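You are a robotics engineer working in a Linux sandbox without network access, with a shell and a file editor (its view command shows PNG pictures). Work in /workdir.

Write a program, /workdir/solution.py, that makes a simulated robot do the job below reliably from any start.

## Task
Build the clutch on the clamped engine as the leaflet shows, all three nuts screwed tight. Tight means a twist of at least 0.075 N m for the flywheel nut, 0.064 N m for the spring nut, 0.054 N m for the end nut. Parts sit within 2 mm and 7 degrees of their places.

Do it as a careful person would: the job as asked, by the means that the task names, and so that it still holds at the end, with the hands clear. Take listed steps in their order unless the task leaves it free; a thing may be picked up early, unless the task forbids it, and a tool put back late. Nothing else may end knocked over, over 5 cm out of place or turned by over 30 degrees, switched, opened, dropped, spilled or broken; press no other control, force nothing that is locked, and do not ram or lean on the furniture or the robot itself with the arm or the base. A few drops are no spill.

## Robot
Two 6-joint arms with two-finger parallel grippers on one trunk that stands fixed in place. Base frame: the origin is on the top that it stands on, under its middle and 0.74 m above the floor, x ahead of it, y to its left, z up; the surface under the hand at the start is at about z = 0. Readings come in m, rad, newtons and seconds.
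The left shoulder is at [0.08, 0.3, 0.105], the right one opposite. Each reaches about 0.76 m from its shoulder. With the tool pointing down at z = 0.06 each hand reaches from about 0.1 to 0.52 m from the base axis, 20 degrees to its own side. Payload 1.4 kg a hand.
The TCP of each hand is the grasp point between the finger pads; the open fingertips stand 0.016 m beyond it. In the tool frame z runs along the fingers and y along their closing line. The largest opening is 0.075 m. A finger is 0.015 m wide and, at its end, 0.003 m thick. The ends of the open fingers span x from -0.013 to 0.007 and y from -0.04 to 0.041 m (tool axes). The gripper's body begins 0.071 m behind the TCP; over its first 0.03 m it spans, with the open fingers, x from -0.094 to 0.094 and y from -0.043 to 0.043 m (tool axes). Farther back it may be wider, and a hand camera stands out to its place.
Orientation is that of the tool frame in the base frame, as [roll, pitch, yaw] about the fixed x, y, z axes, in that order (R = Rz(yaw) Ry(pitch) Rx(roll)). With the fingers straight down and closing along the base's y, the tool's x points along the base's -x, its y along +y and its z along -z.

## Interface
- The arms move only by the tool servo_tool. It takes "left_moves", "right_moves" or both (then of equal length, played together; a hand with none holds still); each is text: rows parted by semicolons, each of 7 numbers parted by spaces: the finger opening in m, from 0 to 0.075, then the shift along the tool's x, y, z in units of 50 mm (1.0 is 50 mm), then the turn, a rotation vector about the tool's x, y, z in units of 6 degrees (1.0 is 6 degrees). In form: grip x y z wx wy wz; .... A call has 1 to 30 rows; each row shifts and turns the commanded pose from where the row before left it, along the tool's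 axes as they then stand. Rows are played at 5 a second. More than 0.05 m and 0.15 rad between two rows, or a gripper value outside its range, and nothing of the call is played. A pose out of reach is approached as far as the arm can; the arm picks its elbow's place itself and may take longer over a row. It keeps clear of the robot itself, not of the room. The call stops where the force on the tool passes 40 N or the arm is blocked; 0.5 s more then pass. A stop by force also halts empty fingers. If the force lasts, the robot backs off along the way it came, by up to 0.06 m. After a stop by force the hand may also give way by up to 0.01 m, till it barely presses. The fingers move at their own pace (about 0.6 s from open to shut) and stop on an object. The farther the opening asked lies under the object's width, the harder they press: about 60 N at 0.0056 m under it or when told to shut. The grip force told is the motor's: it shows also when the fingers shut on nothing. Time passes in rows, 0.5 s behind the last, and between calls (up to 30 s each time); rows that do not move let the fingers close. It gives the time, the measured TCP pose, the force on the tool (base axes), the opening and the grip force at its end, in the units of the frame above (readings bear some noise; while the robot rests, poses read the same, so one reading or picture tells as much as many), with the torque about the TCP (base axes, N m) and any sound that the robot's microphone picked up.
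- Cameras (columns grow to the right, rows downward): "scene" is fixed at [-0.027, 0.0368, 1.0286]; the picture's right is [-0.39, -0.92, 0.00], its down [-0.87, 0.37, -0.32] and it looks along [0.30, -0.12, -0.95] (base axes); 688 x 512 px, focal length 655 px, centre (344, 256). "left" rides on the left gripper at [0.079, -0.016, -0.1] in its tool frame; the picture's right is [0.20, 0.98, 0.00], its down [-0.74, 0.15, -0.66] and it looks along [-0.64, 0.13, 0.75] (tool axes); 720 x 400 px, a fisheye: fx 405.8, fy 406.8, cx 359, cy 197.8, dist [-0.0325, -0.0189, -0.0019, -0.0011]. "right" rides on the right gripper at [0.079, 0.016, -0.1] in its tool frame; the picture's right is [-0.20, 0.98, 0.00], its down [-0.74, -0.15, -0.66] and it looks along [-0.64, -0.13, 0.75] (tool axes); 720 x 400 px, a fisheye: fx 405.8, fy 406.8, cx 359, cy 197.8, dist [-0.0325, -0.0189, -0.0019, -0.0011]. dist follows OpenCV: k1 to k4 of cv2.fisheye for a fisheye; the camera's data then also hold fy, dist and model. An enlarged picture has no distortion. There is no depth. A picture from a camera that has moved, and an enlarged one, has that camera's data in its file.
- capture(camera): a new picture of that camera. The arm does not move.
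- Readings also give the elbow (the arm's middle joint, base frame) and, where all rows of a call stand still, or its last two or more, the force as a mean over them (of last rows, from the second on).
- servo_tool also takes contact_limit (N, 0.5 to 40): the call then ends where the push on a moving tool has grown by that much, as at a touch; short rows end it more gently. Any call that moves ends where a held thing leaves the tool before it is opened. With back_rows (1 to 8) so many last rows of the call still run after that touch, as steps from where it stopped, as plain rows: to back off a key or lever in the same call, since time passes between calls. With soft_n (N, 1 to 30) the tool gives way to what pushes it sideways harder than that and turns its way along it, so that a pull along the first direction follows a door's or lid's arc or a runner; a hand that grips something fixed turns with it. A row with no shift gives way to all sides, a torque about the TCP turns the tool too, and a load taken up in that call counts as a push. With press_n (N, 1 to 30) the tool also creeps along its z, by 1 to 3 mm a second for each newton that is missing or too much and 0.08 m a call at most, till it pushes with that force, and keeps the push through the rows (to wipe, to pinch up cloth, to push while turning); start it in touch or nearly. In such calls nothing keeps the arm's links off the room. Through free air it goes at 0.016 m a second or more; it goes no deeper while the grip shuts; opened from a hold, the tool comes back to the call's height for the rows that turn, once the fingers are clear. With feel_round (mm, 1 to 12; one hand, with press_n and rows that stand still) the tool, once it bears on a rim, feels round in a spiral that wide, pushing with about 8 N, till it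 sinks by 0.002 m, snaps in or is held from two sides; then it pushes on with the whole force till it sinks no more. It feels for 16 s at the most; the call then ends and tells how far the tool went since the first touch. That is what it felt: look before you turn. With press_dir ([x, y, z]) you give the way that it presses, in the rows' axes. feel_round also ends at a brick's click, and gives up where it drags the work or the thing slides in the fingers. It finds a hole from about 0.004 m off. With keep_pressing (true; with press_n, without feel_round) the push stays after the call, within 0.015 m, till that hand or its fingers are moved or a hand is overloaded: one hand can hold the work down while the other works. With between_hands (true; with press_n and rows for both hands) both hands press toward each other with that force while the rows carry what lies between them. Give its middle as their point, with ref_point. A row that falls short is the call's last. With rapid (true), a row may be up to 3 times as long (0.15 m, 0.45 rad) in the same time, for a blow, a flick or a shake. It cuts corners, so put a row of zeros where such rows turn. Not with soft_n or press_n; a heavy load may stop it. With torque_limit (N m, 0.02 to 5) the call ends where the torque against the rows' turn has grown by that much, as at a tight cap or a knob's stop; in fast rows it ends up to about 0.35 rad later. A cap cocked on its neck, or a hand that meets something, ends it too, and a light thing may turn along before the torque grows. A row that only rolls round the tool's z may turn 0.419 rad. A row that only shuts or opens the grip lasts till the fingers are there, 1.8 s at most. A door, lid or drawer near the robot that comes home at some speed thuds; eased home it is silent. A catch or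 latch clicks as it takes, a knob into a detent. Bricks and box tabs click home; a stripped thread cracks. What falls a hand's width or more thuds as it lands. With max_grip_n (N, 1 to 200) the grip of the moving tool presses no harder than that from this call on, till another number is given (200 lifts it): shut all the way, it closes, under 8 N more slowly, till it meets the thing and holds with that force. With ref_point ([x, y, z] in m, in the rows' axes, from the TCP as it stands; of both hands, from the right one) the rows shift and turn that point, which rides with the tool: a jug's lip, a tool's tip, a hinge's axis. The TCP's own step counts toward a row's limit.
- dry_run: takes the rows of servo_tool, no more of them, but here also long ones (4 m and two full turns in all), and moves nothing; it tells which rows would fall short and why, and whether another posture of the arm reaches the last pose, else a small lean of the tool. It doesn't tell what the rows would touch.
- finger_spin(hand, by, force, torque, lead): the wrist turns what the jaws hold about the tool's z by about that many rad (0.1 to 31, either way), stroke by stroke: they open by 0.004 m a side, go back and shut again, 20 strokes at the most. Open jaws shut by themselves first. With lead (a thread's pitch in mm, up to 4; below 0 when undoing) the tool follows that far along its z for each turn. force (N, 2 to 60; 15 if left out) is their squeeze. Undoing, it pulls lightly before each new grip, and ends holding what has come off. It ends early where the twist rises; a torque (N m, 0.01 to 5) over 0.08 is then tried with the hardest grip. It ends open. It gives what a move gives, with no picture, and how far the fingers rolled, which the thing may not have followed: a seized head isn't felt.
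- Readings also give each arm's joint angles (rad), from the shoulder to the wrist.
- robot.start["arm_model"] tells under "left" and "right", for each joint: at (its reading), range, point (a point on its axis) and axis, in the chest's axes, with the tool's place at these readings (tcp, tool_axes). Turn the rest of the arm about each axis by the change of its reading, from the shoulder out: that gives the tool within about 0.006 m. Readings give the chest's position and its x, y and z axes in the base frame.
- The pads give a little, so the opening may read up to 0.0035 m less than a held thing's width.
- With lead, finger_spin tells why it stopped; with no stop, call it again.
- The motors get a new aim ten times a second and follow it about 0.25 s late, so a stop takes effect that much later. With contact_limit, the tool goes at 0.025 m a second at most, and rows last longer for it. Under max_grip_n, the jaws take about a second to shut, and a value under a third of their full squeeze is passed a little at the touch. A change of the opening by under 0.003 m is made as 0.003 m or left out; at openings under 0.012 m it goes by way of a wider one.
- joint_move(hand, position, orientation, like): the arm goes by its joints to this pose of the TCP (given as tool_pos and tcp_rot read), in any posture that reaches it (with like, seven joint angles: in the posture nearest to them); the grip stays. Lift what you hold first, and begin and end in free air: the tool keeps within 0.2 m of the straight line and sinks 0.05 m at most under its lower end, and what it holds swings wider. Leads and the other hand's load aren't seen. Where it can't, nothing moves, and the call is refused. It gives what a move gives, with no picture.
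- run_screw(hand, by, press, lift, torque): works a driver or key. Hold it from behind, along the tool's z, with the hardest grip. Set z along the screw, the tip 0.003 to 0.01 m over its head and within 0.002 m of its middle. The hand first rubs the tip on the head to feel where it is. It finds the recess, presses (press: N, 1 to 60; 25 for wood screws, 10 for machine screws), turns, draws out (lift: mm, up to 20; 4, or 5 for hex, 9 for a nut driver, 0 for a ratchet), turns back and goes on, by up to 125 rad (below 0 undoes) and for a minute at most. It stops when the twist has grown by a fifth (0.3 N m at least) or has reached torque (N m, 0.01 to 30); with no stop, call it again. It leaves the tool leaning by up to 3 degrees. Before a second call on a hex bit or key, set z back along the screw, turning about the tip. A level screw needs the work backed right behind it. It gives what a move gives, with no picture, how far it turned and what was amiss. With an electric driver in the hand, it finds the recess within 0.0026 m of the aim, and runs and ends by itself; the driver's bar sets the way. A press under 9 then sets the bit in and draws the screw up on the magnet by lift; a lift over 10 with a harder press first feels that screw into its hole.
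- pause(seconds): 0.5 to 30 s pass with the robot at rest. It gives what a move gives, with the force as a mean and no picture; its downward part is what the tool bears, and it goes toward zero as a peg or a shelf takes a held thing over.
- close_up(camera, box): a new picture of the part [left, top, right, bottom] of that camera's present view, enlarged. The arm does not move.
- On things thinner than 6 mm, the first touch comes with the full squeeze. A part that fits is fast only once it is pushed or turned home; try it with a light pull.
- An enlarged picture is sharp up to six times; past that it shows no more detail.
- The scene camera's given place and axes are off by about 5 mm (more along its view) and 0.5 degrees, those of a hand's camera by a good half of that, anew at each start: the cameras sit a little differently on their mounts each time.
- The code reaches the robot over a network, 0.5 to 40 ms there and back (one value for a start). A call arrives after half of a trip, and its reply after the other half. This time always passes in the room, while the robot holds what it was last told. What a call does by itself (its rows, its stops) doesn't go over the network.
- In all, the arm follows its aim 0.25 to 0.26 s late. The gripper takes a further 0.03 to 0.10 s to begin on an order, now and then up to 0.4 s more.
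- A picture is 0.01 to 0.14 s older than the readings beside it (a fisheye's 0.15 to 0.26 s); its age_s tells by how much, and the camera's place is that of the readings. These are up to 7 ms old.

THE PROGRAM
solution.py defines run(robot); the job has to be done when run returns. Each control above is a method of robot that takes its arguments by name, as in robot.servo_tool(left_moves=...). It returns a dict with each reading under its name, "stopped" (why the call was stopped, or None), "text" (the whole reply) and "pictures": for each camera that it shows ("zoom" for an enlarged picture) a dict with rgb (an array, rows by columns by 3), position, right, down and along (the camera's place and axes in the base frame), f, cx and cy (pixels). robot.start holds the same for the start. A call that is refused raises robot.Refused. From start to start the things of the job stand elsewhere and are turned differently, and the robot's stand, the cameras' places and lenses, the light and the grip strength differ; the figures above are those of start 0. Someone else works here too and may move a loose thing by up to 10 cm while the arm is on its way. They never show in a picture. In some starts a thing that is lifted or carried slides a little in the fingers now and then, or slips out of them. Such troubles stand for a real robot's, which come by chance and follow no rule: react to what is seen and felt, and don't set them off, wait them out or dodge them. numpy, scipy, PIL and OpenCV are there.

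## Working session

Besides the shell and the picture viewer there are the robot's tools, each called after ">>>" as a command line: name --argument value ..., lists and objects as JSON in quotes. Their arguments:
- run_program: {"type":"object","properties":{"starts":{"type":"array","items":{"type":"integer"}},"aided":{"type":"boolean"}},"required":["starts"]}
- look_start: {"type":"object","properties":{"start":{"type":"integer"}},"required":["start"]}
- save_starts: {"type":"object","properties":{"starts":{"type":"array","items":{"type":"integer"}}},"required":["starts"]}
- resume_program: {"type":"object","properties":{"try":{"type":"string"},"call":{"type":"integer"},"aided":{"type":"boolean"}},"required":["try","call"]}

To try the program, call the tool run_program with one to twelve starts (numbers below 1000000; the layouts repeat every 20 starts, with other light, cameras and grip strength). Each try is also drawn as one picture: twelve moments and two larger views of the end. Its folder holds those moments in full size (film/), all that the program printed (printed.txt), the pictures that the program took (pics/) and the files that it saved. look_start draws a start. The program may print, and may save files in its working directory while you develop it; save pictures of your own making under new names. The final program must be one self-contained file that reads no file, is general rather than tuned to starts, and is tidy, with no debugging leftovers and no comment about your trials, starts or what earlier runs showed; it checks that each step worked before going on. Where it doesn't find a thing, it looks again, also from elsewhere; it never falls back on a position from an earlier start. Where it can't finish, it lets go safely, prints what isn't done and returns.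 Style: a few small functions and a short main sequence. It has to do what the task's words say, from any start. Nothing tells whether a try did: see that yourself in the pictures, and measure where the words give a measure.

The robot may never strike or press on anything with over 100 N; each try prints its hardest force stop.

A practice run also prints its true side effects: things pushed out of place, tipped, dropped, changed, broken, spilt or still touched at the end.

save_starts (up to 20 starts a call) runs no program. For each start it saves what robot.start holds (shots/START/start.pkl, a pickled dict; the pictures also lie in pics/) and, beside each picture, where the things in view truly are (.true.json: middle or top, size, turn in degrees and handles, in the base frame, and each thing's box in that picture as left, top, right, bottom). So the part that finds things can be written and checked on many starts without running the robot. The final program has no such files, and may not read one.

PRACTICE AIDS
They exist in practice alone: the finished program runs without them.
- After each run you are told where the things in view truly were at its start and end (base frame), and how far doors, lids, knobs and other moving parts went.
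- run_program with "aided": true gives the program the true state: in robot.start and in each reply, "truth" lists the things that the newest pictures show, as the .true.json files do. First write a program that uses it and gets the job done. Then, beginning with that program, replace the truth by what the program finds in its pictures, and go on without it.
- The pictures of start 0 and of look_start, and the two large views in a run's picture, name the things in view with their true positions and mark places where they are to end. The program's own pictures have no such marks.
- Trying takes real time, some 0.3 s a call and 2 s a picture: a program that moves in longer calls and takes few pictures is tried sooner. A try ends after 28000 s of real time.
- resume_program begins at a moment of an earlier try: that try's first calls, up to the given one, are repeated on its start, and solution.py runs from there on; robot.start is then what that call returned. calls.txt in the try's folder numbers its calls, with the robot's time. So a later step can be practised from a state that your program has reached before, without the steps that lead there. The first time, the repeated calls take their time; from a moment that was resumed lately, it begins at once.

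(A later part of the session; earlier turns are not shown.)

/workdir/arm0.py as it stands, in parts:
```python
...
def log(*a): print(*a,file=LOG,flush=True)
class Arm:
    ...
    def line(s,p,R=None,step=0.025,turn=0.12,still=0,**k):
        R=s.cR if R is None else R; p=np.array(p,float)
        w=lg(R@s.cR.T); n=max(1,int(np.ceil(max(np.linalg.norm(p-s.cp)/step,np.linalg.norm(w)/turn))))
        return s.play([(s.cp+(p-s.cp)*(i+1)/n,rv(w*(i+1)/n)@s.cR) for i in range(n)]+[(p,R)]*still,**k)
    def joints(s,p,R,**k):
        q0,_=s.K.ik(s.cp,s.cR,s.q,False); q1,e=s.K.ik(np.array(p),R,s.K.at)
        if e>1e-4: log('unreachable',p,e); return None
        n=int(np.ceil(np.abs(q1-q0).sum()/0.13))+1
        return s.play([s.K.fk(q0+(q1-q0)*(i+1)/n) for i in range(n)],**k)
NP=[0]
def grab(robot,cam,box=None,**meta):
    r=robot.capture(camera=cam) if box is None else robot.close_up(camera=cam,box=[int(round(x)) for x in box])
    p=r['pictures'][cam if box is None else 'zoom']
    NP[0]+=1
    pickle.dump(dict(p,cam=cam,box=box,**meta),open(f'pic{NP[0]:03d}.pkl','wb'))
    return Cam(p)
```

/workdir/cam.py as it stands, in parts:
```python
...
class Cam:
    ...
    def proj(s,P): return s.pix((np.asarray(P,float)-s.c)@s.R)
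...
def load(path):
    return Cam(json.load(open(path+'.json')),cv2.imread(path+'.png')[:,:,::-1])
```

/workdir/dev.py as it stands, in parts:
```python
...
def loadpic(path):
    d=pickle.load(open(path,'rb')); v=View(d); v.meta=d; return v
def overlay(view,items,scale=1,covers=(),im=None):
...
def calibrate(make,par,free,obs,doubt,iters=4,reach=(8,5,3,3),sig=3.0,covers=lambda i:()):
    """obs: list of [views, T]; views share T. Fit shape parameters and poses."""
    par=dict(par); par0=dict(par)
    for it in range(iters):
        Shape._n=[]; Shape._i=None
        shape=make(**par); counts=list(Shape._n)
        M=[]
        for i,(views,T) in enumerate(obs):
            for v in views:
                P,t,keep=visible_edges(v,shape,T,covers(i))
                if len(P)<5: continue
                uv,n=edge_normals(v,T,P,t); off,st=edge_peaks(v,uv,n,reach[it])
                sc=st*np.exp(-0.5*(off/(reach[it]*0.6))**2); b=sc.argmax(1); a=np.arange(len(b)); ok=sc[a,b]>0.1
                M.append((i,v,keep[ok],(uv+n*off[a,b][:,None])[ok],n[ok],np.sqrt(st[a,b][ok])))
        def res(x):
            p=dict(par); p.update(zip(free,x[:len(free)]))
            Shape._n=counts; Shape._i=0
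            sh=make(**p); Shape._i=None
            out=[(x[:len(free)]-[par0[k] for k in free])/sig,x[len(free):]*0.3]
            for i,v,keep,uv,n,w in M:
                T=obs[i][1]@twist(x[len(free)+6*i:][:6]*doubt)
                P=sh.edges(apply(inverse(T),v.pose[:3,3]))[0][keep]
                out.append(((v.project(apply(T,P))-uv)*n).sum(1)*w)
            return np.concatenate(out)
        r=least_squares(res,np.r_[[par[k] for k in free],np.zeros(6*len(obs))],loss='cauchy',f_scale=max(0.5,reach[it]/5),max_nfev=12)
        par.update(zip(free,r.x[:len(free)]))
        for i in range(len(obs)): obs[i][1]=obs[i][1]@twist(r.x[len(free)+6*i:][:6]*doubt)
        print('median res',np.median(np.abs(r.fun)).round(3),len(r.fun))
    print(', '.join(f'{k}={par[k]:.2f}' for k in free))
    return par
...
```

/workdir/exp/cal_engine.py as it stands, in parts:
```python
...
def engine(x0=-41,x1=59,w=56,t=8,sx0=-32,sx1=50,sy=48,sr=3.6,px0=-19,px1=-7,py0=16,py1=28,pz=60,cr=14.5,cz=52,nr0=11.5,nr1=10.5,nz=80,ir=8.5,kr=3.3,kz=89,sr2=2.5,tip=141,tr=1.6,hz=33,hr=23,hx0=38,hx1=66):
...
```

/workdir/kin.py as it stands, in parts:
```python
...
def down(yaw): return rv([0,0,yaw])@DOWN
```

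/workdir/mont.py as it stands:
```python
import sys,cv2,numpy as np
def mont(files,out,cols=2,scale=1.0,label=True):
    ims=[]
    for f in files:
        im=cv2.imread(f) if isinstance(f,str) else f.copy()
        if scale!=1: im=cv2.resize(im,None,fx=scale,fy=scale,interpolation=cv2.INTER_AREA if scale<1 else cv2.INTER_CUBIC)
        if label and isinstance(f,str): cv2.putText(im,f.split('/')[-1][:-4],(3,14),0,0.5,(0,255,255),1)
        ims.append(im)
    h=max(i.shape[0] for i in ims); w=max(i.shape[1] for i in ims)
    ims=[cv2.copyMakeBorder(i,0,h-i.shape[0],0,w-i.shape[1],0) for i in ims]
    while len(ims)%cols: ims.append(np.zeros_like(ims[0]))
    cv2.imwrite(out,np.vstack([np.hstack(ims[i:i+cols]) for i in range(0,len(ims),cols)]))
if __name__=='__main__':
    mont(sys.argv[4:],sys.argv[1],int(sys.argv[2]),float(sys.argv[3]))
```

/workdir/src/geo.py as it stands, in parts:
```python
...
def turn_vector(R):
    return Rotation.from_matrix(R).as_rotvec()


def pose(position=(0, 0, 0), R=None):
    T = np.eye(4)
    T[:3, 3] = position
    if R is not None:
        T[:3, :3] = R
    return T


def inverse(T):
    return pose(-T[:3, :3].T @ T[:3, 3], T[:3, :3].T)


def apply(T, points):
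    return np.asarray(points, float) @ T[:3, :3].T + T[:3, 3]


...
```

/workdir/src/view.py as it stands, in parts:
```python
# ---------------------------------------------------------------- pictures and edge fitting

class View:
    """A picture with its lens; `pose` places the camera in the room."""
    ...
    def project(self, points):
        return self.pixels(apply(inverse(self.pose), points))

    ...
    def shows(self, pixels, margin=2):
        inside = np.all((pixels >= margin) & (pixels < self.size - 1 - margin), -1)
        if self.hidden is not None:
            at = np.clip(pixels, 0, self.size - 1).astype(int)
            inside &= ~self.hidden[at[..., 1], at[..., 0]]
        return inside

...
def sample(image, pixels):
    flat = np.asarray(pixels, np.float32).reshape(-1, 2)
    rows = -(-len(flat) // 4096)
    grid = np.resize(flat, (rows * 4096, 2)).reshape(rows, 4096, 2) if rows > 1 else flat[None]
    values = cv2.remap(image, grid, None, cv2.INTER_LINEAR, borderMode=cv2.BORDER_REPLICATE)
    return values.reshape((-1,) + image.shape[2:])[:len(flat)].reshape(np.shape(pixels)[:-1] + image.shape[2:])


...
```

View /workdir/v/a.png

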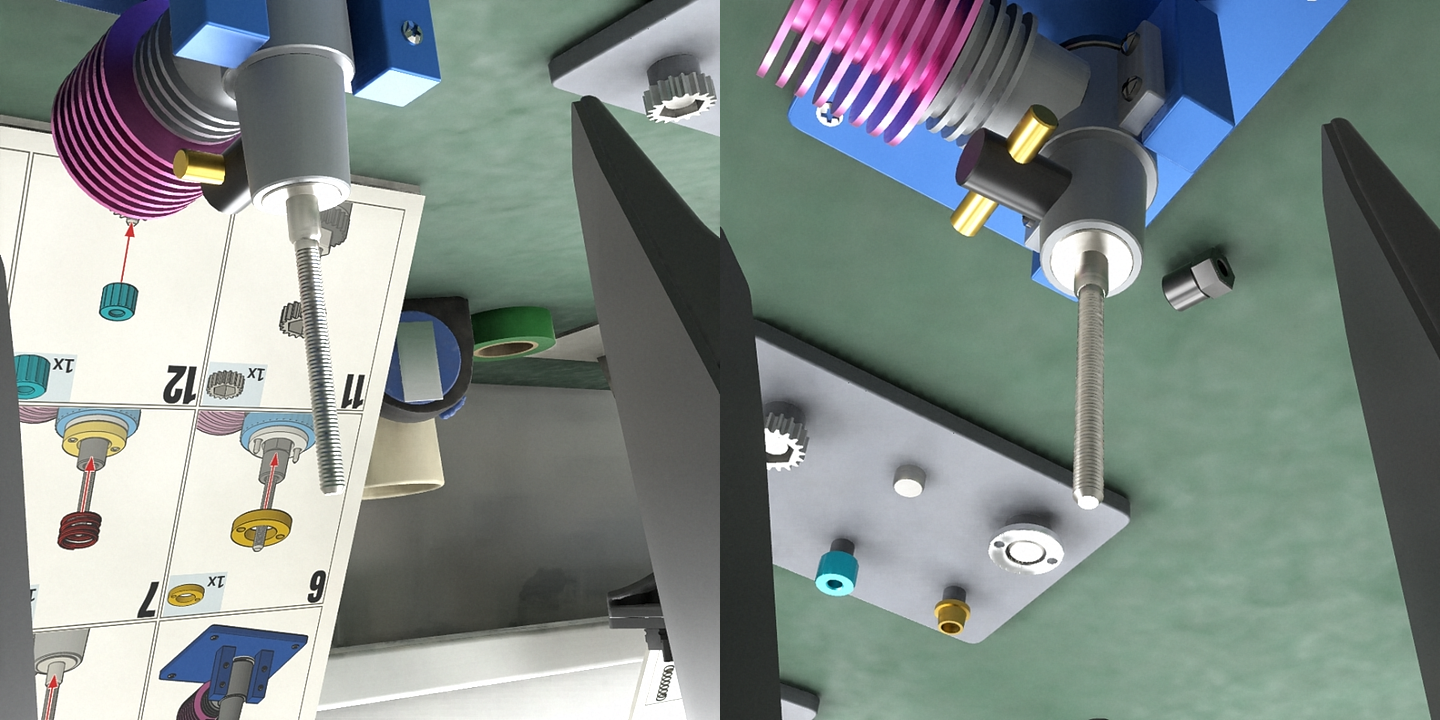

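```bash
cd /workdir; echo $PYTHONPATH; cat > py <<'EOF'
#!/bin/bash
cd /workdir; PYTHONPATH=$PYTHONPATH:/workdir:/workdir/exp exec python3 "$@"
EOF
chmod +x py; ./py exp/cal_engine.py
```

```text
0 0.6466615796089172 0.6388500332832336 0.2055830955505371
1 0.7851223945617676 0.703677773475647 0.19774079322814941
2 0.5798861980438232 0.5465357303619385 0.18469810485839844
3 0.5972257256507874 0.5572788119316101 0.17362165451049805
4 0.5982087850570679 0.5949379801750183 0.1971123218536377
5 0.6908186078071594 0.5832681655883789 0.18456268310546875
6 0.7950135469436646 0.6146473288536072 0.13207173347473145
7 0.5964853167533875 0.5448641777038574 0.20463180541992188
```

View /workdir/v/a.png

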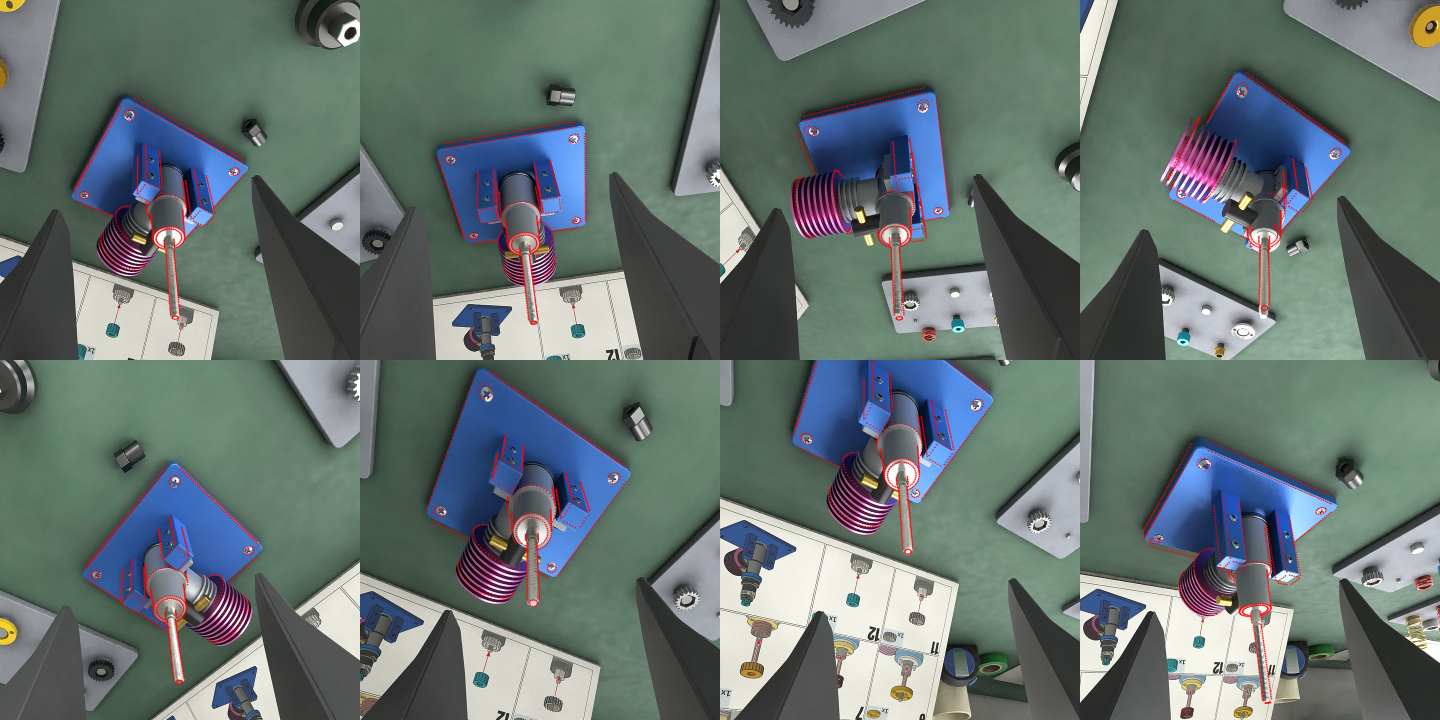

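```bash
cd /workdir; cat > exp/cal_engine2.py <<'EOF'
from cal_engine import *
import inspect
par={k:v.default for k,v in inspect.signature(engine).parameters.items()}
Ts=pickle.load(open('exp/eng_T.pkl','rb')); obs=[]
for k in range(8):
    vs=[loadpic(f'runs/006_start5/pic{4*k+j:03d}.pkl') for j in (2,3)]
    for v in vs:
        g=v.rgb.astype(int); m=((g.max(2)<125)&(np.ptp(g,axis=2)<12)).astype(np.uint8)
        v.hidden=cv2.dilate(cv2.morphologyEx(m,cv2.MORPH_OPEN,np.ones((41,41))),np.ones((9,9)))>0
    obs.append([vs,Ts[k]])
free=[k for k in par if k not in('sy','t')]
par=calibrate(engine,par,free,obs,np.array([5*MM]*3+[3*DEG]*3),iters=6,reach=(14,12,8,5,3,3))
sh=engine(**par)
mont([overlay(obs[k][0][j],[(sh,obs[k][1])]) for k,j in((0,0),(3,0),(5,0),(7,1))],'v/a.png',2,1)
pickle.dump((par,[o[1] for o in obs]),open('exp/eng_T2.pkl','wb'))
EOF
time ./py exp/cal_engine2.py
```

```text
median res 0.923 10483
median res 0.747 10372
median res 0.619 10861
median res 0.494 10395
median res 0.504 9706
median res 0.426 9898
x0=-39.73, x1=61.38, w=57.64, sx0=-29.83, sx1=52.39, sr=3.60, px0=-15.86, px1=-2.24, py0=15.14, py1=29.65, pz=57.48, cr=14.52, cz=55.34, nr0=12.02, nr1=10.48, nz=82.87, ir=8.39, kr=2.54, kz=90.52, sr2=493.21, tip=44.98, tr=1.60, hz=36.94, hr=23.84, hx0=40.88, hx1=67.68
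real	0m38.169s
user	0m48.728s
sys	0m0.256s
```

View /workdir/v/a.png

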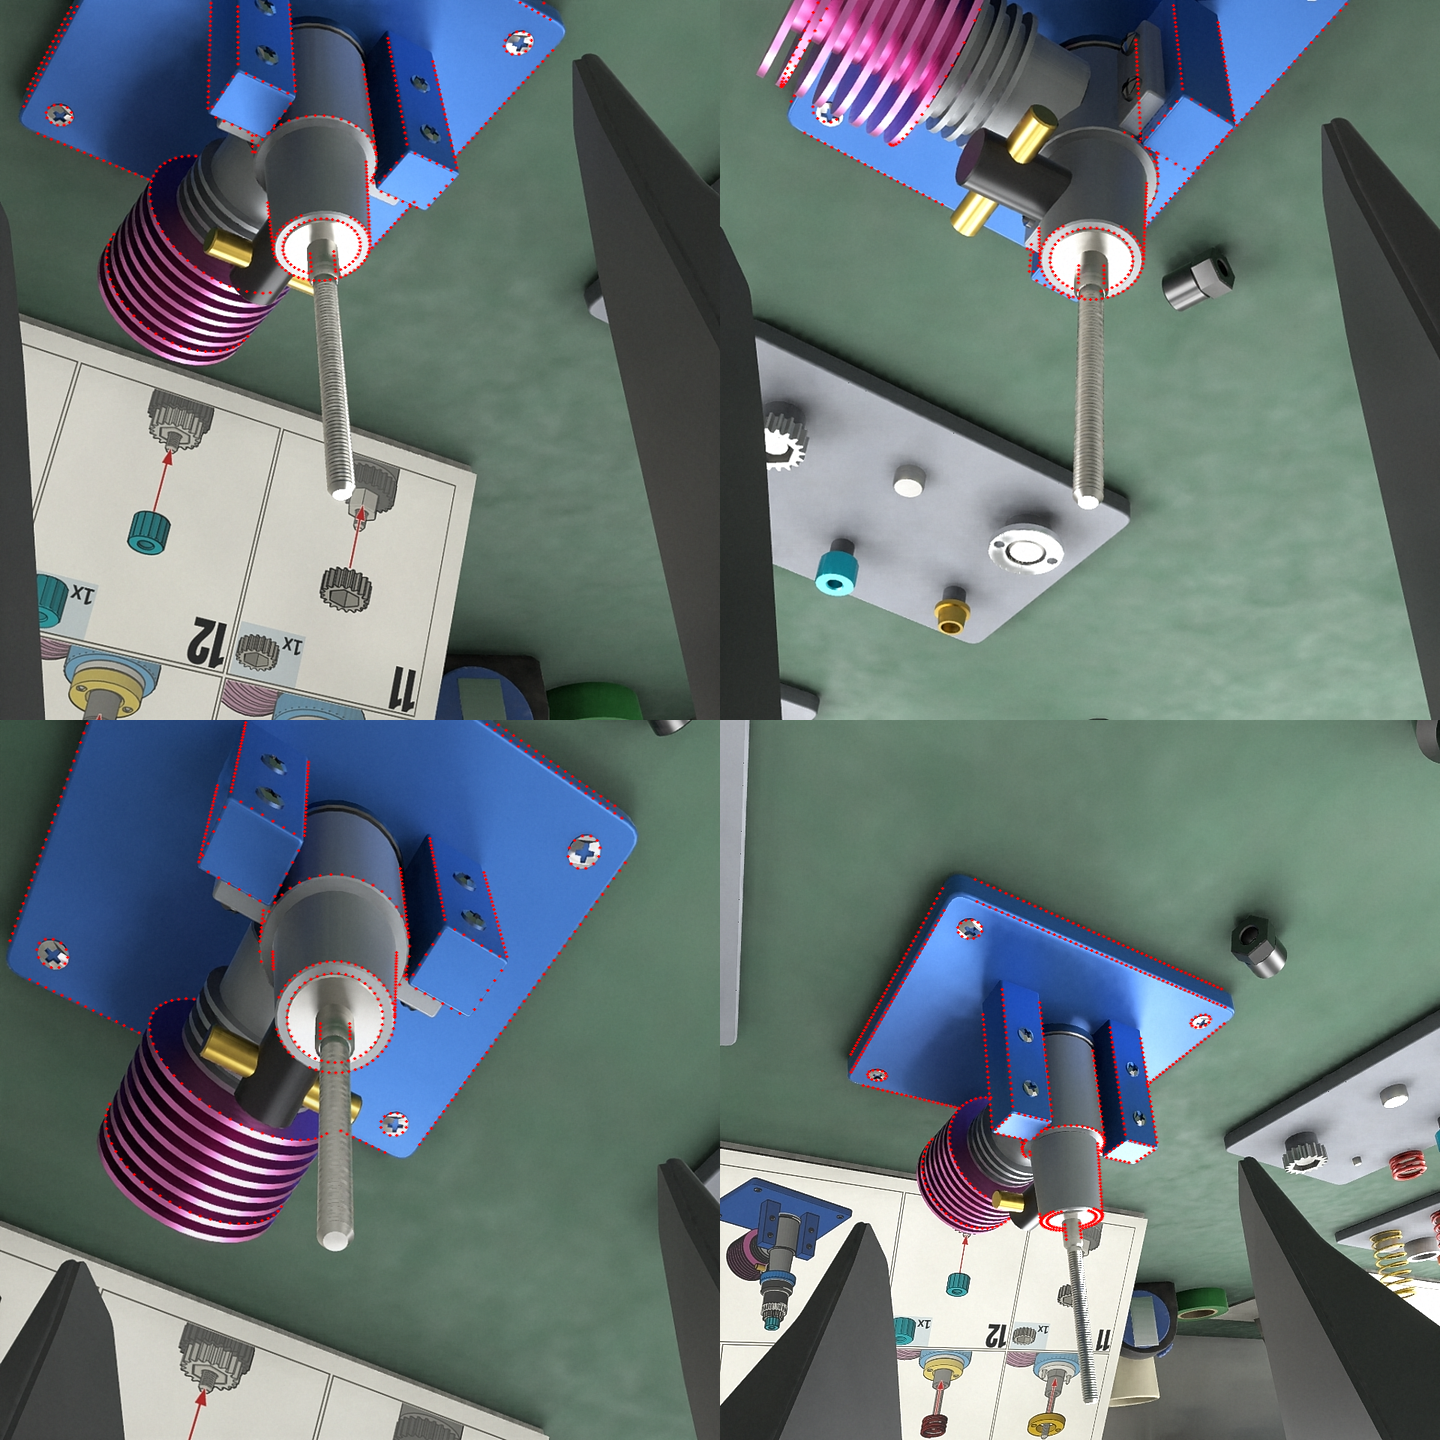

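```bash
cd /workdir; sed -i "s/loss='cauchy',f_scale=max(0.5,reach\[it\]\/5),max_nfev=12)/loss='cauchy',f_scale=max(0.5,reach[it]\/5),max_nfev=12,bounds=(np.r_[[par0[k]-sig for k in free],np.full(6*len(obs),-9.)],np.r_[[par0[k]+sig for k in free],np.full(6*len(obs),9.)]))/" dev.py
cat > exp/cal_engine2.py <<'EOF'
from cal_engine import *
par,Ts=pickle.load(open('exp/eng_T2.pkl','rb')); obs=[]
par.update(kr=3.4,kz=92,sr2=2.5,tip=144,tr=1.5,hx1=72,hr=24,cr=15)
for k in range(8):
    vs=[loadpic(f'runs/006_start5/pic{4*k+j:03d}.pkl') for j in (2,3)]
    for v in vs:
        g=v.rgb.astype(int); m=((g.max(2)<125)&(np.ptp(g,axis=2)<12)).astype(np.uint8)
        v.hidden=cv2.dilate(cv2.morphologyEx(m,cv2.MORPH_OPEN,np.ones((61,61))),np.ones((9,9)))>0
    obs.append([vs,Ts[k]])
free=[k for k in par if k not in('sy','kz')]
par=calibrate(engine,par,free,obs,np.array([5*MM]*3+[3*DEG]*3),iters=6,reach=(10,8,6,5,3,3),sig=2)
sh=engine(**par)
ims=[]
for k,j in((0,0),(3,0),(5,0),(7,0),(1,0),(6,0)):
    v=obs[k][0][j]; im=overlay(v,[(sh,obs[k][1])],2); u=(v.project(apply(obs[k][1],[0,0,0.142]))*2).astype(int); u2=(v.project(apply(obs[k][1],[0,0,0.084]))*2).astype(int)
    im=cv2.copyMakeBorder(im,200,200,200,200,0)
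    ims.append(np.vstack([im[u2[1]+60:u2[1]+340,u2[0]+90:u2[0]+310],im[u[1]+130:u[1]+270,u[0]+90:u[0]+310]]))
mont(ims,'v/a.png',6,1)
pickle.dump((par,[o[1] for o in obs]),open('exp/eng_T3.pkl','wb'))
for k in range(8):
    v=obs[k][0][0]; T=obs[k][1]; G=pose(v.meta['p'],v.meta['R'])
    U=inverse(T)@G
    print(k,'engine seen at',T[:3,3]*1000,'rot',turn_vector(T[:3,:3])/DEG,'tip',apply(T,[0,0,0.144])*1000,'q',v.meta['q'])
EOF
./py exp/cal_engine2.py
```

```text
median res 0.521 10577
median res 0.48 10547
median res 0.431 10495
median res 0.409 10457
median res 0.381 10321
median res 0.37 10324
x0=-39.63, x1=61.52, w=57.64, t=6.94, sx0=-29.52, sx1=52.51, sr=3.56, px0=-15.77, px1=-2.21, py0=15.06, py1=29.53, pz=56.91, cr=14.46, cz=54.74, nr0=11.96, nr1=10.43, nz=82.22, ir=8.35, kr=3.32, sr2=2.49, tip=143.88, tr=1.66, hz=36.28, hr=23.76, hx0=40.78, hx1=71.97
0 engine seen at [283.07 -97.79   1.42] rot [-2.73  2.45 -2.24] tip [289.36 -91.05 145.13] q [0.75 0.03 1.67 1.45 1.57 0.05]
1 engine seen at [ 283.4  -100.11    2.86] rot [-2.8   2.36 -3.15] tip [289.52 -93.24 146.56] q [0.83 0.05 1.63 1.45 1.57 0.83]
2 engine seen at [283.59 -98.53   2.33] rot [-2.4   2.68 -2.21] tip [290.43 -92.63 146.05] q [ 0.67  0.07  1.62  1.46  1.57 -0.83]
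3 engine seen at [282.48 -97.43   3.85] rot [-2.56  2.45 -1.91] tip [288.74 -91.1  147.58] q [ 0.69  0.15  1.52  1.47  1.57 -1.6 ]
4 engine seen at [282.28 -97.22   4.24] rot [-2.58  2.64 -2.99] tip [289.07 -90.92 147.94] q [0.76 0.15 1.52 1.47 1.57 1.46]
5 engine seen at [282.3  -97.68   6.94] rot [-2.69  2.63 -2.1 ] tip [289.04 -91.05 150.63] q [0.74 0.34 1.27 1.53 1.57 0.05]
6 engine seen at [278.36 -97.76   2.97] rot [-1.94  2.86 -2.51] tip [285.63 -93.04 146.71] q [0.75 0.02 1.49 1.34 1.58 0.05]
7 engine seen at [284.   -96.78  -6.42] rot [-1.85  3.25 -2.63] tip [292.27 -92.33 137.27] q [ 0.78 -0.51  2.25  0.9   1.61  0.07]
```

View /workdir/v/a.png

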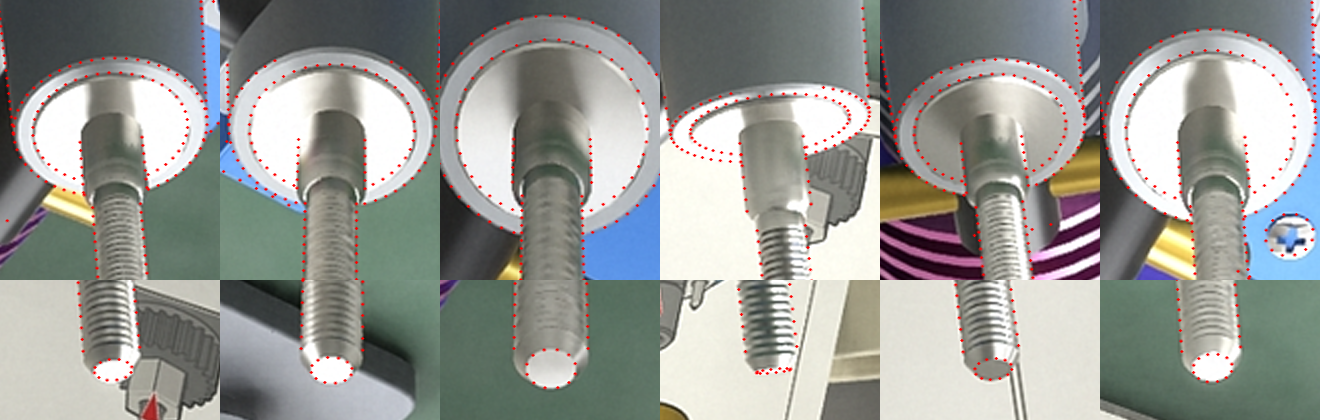

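View /workdir/runs/006_start5/film.png

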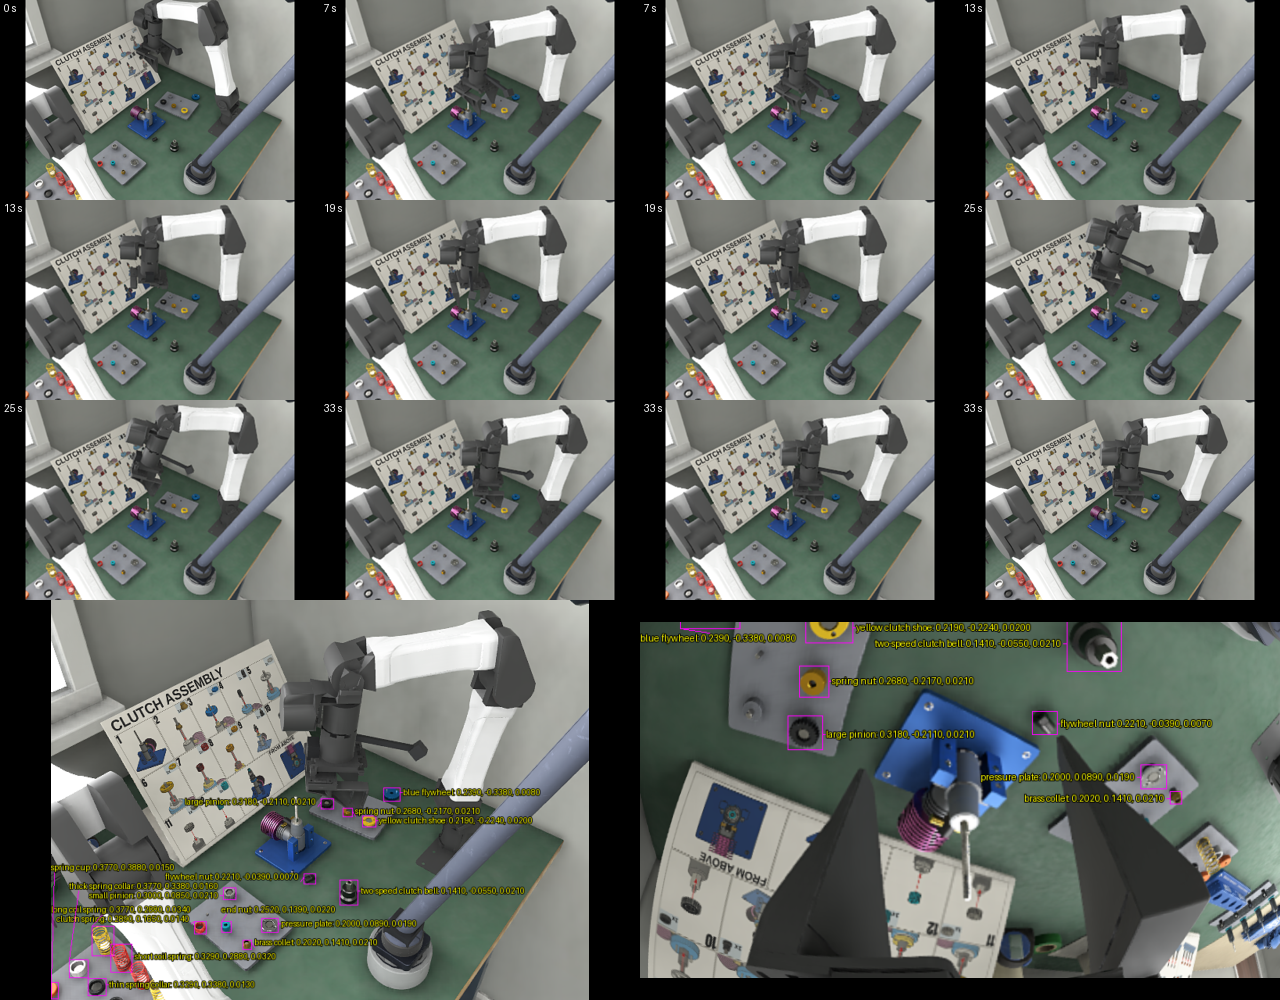

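```bash
cd /workdir; cat >> dev.py <<'EOF'
def start(s): return pickle.load(open(f'/workdir/shots/{s}/start.pkl','rb'))
def truth(s):
    d={}
    for c in ['scene','right','left']:
        for t in json.load(open(f'/workdir/shots/{s%20}/pics/000_{c}.true.json'))['things']: d[t['name']]=t
    return d
EOF
cat > exp/top.py <<'EOF'
from dev import *
ims=[]
for s in [0,2,4,5,6,7,10,11,13,14,15,16]:
    v=View(start(s)['pictures']['scene'])
    xs=np.arange(0.7,-0.1,-0.0025); ys=np.arange(0.4,-0.7,-0.0025)
    P=np.stack([*np.meshgrid(xs,ys,indexing='ij'),np.zeros((len(xs),len(ys)))],-1)
    uv=v.project(P); im=sample(v.rgb,uv)[:,:,::-1].copy(); im[~v.shows(uv)]=0
    for y in (-0.6,-0.5,-0.4,0): im[::3,int(round((0.4-y)/0.0025))]=(0,255,255)
    for x in (0.5,0.6,0): im[int(round((0.7-x)/0.0025)),::3]=(0,255,255)
    cv2.putText(im,str(s),(5,20),0,0.7,(0,0,255),2); ims.append(im)
mont(ims,'v/a.png',3,1)
EOF
./py exp/top.py
```

```text
(no output)
```

View /workdir/v/a.png

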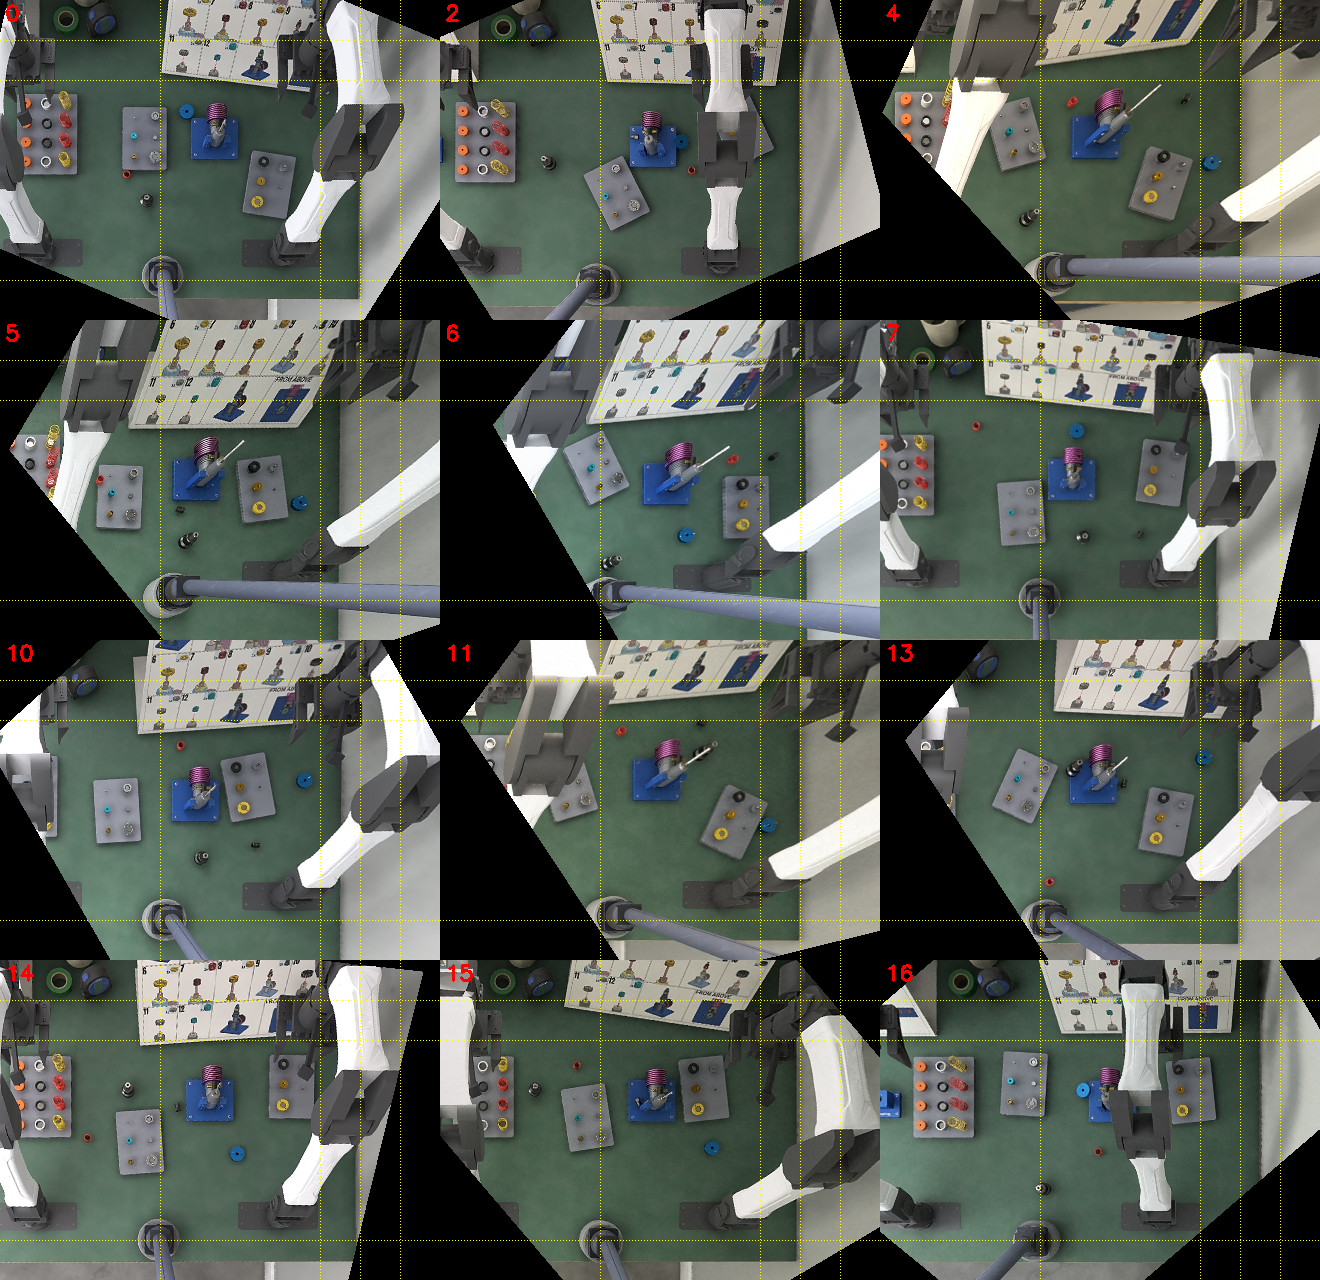

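```bash
cd /workdir; cat >> dev.py <<'EOF'
def engine_xy(s): return np.array(truth(s)['long coil spring']['centre'][:2])-[0.377,0.288]+[0.2875,-0.0875]
EOF
./py -c "
from dev import *
for s in range(20):
    t=truth(s); e=engine_xy(s); d=e-[0.06,-0.3]
    far={n:(round(np.linalg.norm(np.array(v['centre'][:2])-[0.06,-0.3]),2),round(np.linalg.norm(np.array(v['centre'][:2])-[0.06,0.3]),2)) for n,v in t.items() if n in ['brass collet','blue flywheel','flywheel nut','pressure plate','clutch spring','two-speed clutch bell','small pinion','end nut']}
    print(s,e*1000,'rR %.3f az %.0f rL %.3f'%(np.linalg.norm(d),np.degrees(np.arctan2(d[1],d[0])),np.linalg.norm(e-[0.06,0.3])),' '.join(f'{n.split()[0][:5]}{n.split()[-1][:3]}:{a}/{b}' for n,(a,b) in far.items() if a>0.44))
"
```

```text
0 [ 337.5 -137.5] rR 0.322 az 30 rL 0.518 smallpin:0.46/0.44 endnut:0.47/0.37
1 [ 337.5 -137.5] rR 0.322 az 30 rL 0.518 endnut:0.45/0.3
2 [ 337.5 -137.5] rR 0.322 az 30 rL 0.518 two-sbel:0.49/0.3
3 [ 287.5 -187.5] rR 0.254 az 26 rL 0.538 clutcspr:0.45/0.26
4 [ 337.5 -137.5] rR 0.322 az 30 rL 0.518 brasscol:0.45/0.32 smallpin:0.5/0.43 endnut:0.49/0.35
5 [287.5 -87.5] rR 0.311 az 43 rL 0.449 brasscol:0.46/0.21 clutcspr:0.52/0.27 smallpin:0.45/0.32 endnut:0.48/0.25
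6 [ 287.5 -187.5] rR 0.254 az 26 rL 0.538 smallpin:0.45/0.45
7 [287.5 -87.5] rR 0.311 az 43 rL 0.449 clutcspr:0.59/0.39
8 [337.5 -87.5] rR 0.350 az 37 rL 0.477 brasscol:0.51/0.31 bluefly:0.46/0.46 presspla:0.48/0.35 clutcspr:0.45/0.53 smallpin:0.56/0.42 endnut:0.55/0.34Traceback (most recent call last):
  File "<string>", line 4, in <module>
    t=truth(s); e=engine_xy(s); d=e-[0.06,-0.3]
                  ~~~~~~~~~^^^
  File "/workdir/dev.py", line 61, in engine_xy
    def engine_xy(s): return np.array(truth(s)['long coil spring']['centre'][:2])-[0.377,0.288]+[0.2875,-0.0875]
                                      ~~~~~~~~^^^^^^^^^^^^^^^^^^^^
KeyError: 'long coil spring'
```

```bash
cd /workdir; sed -i '$ d' dev.py; cat >> dev.py <<'EOF'
def engine_xy(s):
    t=truth(s)
    for n,p in {'long coil spring':[0.377,0.288],'short coil spring':[0.329,0.288],'spring cup':[0.377,0.388],'thin spring collar':[0.329,0.338]}.items():
        if n in t: return np.array(t[n]['centre'][:2])-p+[0.2875,-0.0875]
EOF
./py -c "
from dev import *
for s in range(9,20):
    t=truth(s); e=engine_xy(s); d=e-[0.06,-0.3]
    far={n:(round(np.linalg.norm(np.array(v['centre'][:2])-[0.06,-0.3]),2),round(np.linalg.norm(np.array(v['centre'][:2])-[0.06,0.3]),2)) for n,v in t.items() if n in ['brass collet','blue flywheel','flywheel nut','pressure plate','clutch spring','two-speed clutch bell','small pinion','end nut']}
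    print(s,e*1000,'rR %.3f az %.0f rL %.3f'%(np.linalg.norm(d),np.degrees(np.arctan2(d[1],d[0])),np.linalg.norm(e-[0.06,0.3])),' '.join(f'{n.split()[0][:5]}{n.split()[-1][:3]}:{a}/{b}' for n,(a,b) in far.items() if a>0.44))
"
```

```text
9 [ 241.5 -237.5] rR 0.192 az 19 rL 0.567 
10 [287.5 -87.5] rR 0.311 az 43 rL 0.449 brasscol:0.47/0.23 clutcspr:0.45/0.51 smallpin:0.47/0.33 endnut:0.49/0.26
11 [ 337.5 -137.5] rR 0.322 az 30 rL 0.518 brasscol:0.46/0.29 clutcspr:0.48/0.53 smallpin:0.5/0.39 endnut:0.49/0.32
12 [ 287.5 -187.5] rR 0.254 az 26 rL 0.538 two-sbel:0.45/0.33
13 [ 337.5 -137.5] rR 0.322 az 30 rL 0.518 brasscol:0.45/0.33 endnut:0.46/0.37
14 [ 337.5 -137.5] rR 0.322 az 30 rL 0.518 clutcspr:0.51/0.23 two-sbel:0.48/0.39
15 [ 337.5 -137.5] rR 0.322 az 30 rL 0.518 clutcspr:0.52/0.45 two-sbel:0.56/0.34
16 [ 241.5 -187.5] rR 0.214 az 32 rL 0.520 brasscol:0.46/0.36 smallpin:0.49/0.48 endnut:0.49/0.41
17 [ 287.5 -137.5] rR 0.280 az 36 rL 0.493 clutcspr:0.47/0.43 two-sbel:0.51/0.29
18 [287.5 -87.5] rR 0.311 az 43 rL 0.449 brasscol:0.5/0.25 presspla:0.45/0.28 smallpin:0.49/0.36 endnut:0.51/0.3
19 [287.5 -87.5] rR 0.311 az 43 rL 0.449 clutcspr:0.54/0.41 two-sbel:0.51/0.31
```

```bash
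cd /workdir; cat > exp/e3.py <<'EOF'
def run(robot):
    r=robot.pause(seconds=0.5)
    A=Arm(robot,'right',r); L=Arm(robot,'left',r)
    sc=Cam(robot.start['pictures']['scene'])
    A.line([0.33,-0.3,0.16],down(0))
    A.joints([0.22,-0.28,0.16],down(0))
    P=np.array([0.2,-0.08,0.11])
    A.joints([0.19,-0.1,0.16],down(0.9))
    b=P-sc.c; az=np.arctan2(b[1],b[0])
    for yaw in [az+np.pi/2, az, az+np.pi]:
        for g in ([0.075,0.04,0.02,0.0] if yaw==az+np.pi/2 else [0.075,0.02]):
            A.grip=g
            A.joints(P,down(yaw)); A.line(P,still=4)
            m=dict(p=A.p,R=A.R,q=A.q,w=A.w)
            log(NP[0]+1,yaw,g,A.w)
            if yaw==az+np.pi/2:
                grab(robot,'right',[180,40,540,400],**m)
                grab(robot,'right',[270,70,450,250],**m)
            if g in(0.075,0.02):
                u,v=sc.proj(A.p+A.R@[-0.02,0,-0.03]); grab(robot,'scene',[u-57,v-43,u+57,v+43],**m)
            if g==0.075:
                u,v=sc.proj(A.p+A.R@[-0.02,0,-0.11]); grab(robot,'scene',[u-160,v-120,u+160,v+120],**m)
EOF
cat kin.py cam.py arm0.py exp/e3.py > solution.py
```

```text
(no output)
```

>>> run_program --starts '[9]'

```text
start 9: the program ran to its end; ended at 39 s after 37 calls; force stops 0; side effects: none; picture: runs/007_start9/film.png
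truly, at the start (base frame, m): brass collet middle [0.355, -0.058, 0.021], turned -80.0 degrees; blue flywheel middle [0.249, -0.248, 0.008], turned 54.0 degrees; pressure plate middle [0.341, -0.108, 0.019], turned -5.0 degrees; yellow clutch shoe middle [0.281, -0.384, 0.02], turned 33.0 degrees; clutch spring middle [0.438, -0.312, 0.005], turned -148.0 degrees; two-speed clutch bell middle [0.259, -0.135, 0.021], turned -118.0 degrees; large pinion middle [0.381, -0.388, 0.021], turned 133.0 degrees; small pinion middle [0.438, -0.134, 0.021], turned 145.0 degrees; flywheel nut middle [0.363, -0.204, 0.015], turned -152.0 degrees; spring nut middle [0.331, -0.386, 0.021], turned -92.0 degrees; end nut middle [0.403, -0.071, 0.022], turned -105.0 degrees; spring cup middle [0.379, 0.238, 0.015], turned -90.0 degrees; spring cup middle [0.427, 0.238, 0.015], turned -90.0 degrees; spring cup middle [0.331, 0.238, 0.015], turned -90.0 degrees; thick spring collar middle [0.427, 0.188, 0.016], turned -90.0 degrees; thin spring collar middle [0.379, 0.188, 0.013], turned -90.0 degrees
truly, at the end (base frame, m): brass collet middle [0.355, -0.058, 0.021], turned -80.0 degrees; blue flywheel middle [0.249, -0.248, 0.008], turned 54.0 degrees; pressure plate middle [0.341, -0.108, 0.019], turned -5.0 degrees; yellow clutch shoe middle [0.281, -0.384, 0.02], turned 33.0 degrees; two-speed clutch bell middle [0.259, -0.135, 0.021], turned -118.0 degrees; large pinion middle [0.381, -0.388, 0.021], turned 133.0 degrees; small pinion middle [0.438, -0.134, 0.021], turned 145.0 degrees; flywheel nut middle [0.363, -0.204, 0.015], turned -152.0 degrees; spring nut middle [0.331, -0.386, 0.021], turned -92.0 degrees; end nut middle [0.403, -0.071, 0.022], turned -105.0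 degrees; spring cup middle [0.379, 0.238, 0.015], turned -90.0 degrees; spring cup middle [0.427, 0.238, 0.015], turned -90.0 degrees; spring cup middle [0.331, 0.238, 0.015], turned -90.0 degrees; thick spring collar middle [0.427, 0.188, 0.016], turned -90.0 degrees; thin spring collar middle [0.379, 0.188, 0.013], turned -90.0 degrees; spring board middle [0.355, 0.188, 0.011], turned -90.0 degrees
```

```bash
cd /workdir; cat runs/007_start9/log.txt; cat > exp/grid.py <<'EOF'
from dev import *
def ortho(v,T,ax,val,ur,vr,res,flip=False):
    """resample the picture onto a plane of frame T; ax = (u axis, v axis, fixed axis); mm"""
    us=np.arange(ur[0],ur[1],res); vs=np.arange(vr[0],vr[1],res)
    P=np.zeros((len(vs),len(us),3)); P[...,ax[0]]=us[None]; P[...,ax[1]]=vs[:,None]; P[...,ax[2]]=val
    uv=v.project(apply(T,P*MM)); im=sample(v.rgb,uv)[:,:,::-1].copy(); im[~v.shows(uv)]=0
    im=(255*(im/255.)**0.7).astype(np.uint8)
    st=10 if res<0.3 else 20
    if res<0.06: st=2
    for u in range(int(np.ceil(ur[0]/st))*st,int(ur[1]),st):
        i=int(round((u-ur[0])/res)); im[::4,i]=(0,255,255); cv2.putText(im,str(u),(i-10,10),0,0.35,(0,0,255),1)
    for w in range(int(np.ceil(vr[0]/st))*st,int(vr[1]),st):
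        i=int(round((w-vr[0])/res)); im[i,::4]=(0,255,255); cv2.putText(im,str(w),(0,i),0,0.35,(0,0,255),1)
    return im
EOF
ls runs/007_start9/*.pkl | wc -l
```

```text
1 0.6584072886385093 0.075 0.0751
5 0.6584072886385093 0.04 0.04
7 0.6584072886385093 0.02 0.02
10 0.6584072886385093 0.0 0.0
12 -0.9123890381563873 0.075 0.0748
14 -0.9123890381563873 0.02 0.02
15 2.2292036154334056 0.075 0.0748
17 2.2292036154334056 0.02 0.02
17
```

```bash
cd /workdir; ./py -c "
from grid import *
ims=[]
def G(v): return pose(v.meta['p'],v.meta['R'])
L=lambda i: loadpic(f'runs/007_start9/pic{i:03d}.pkl')
v=L(9); ims.append(ortho(v,G(v),(0,2,1),0,(-110,30),(-95,30),0.22))
v=L(14); ims.append(ortho(v,G(v),(1,2,0),0,(-70,70),(-95,30),0.22))
v=L(4); ims.append(ortho(v,G(v),(0,2,1),0,(-150,130),(-270,30),0.44))
v=L(13); ims.append(ortho(v,G(v),(1,2,0),-30,(-140,140),(-270,30),0.44))
mont(ims,'v/a.png',2,1)
mont([L(i).rgb[:,:,::-1] for i in (1,5,7,11)],'v/b.png',2,0.8)
"
```

```text
(no output)
```

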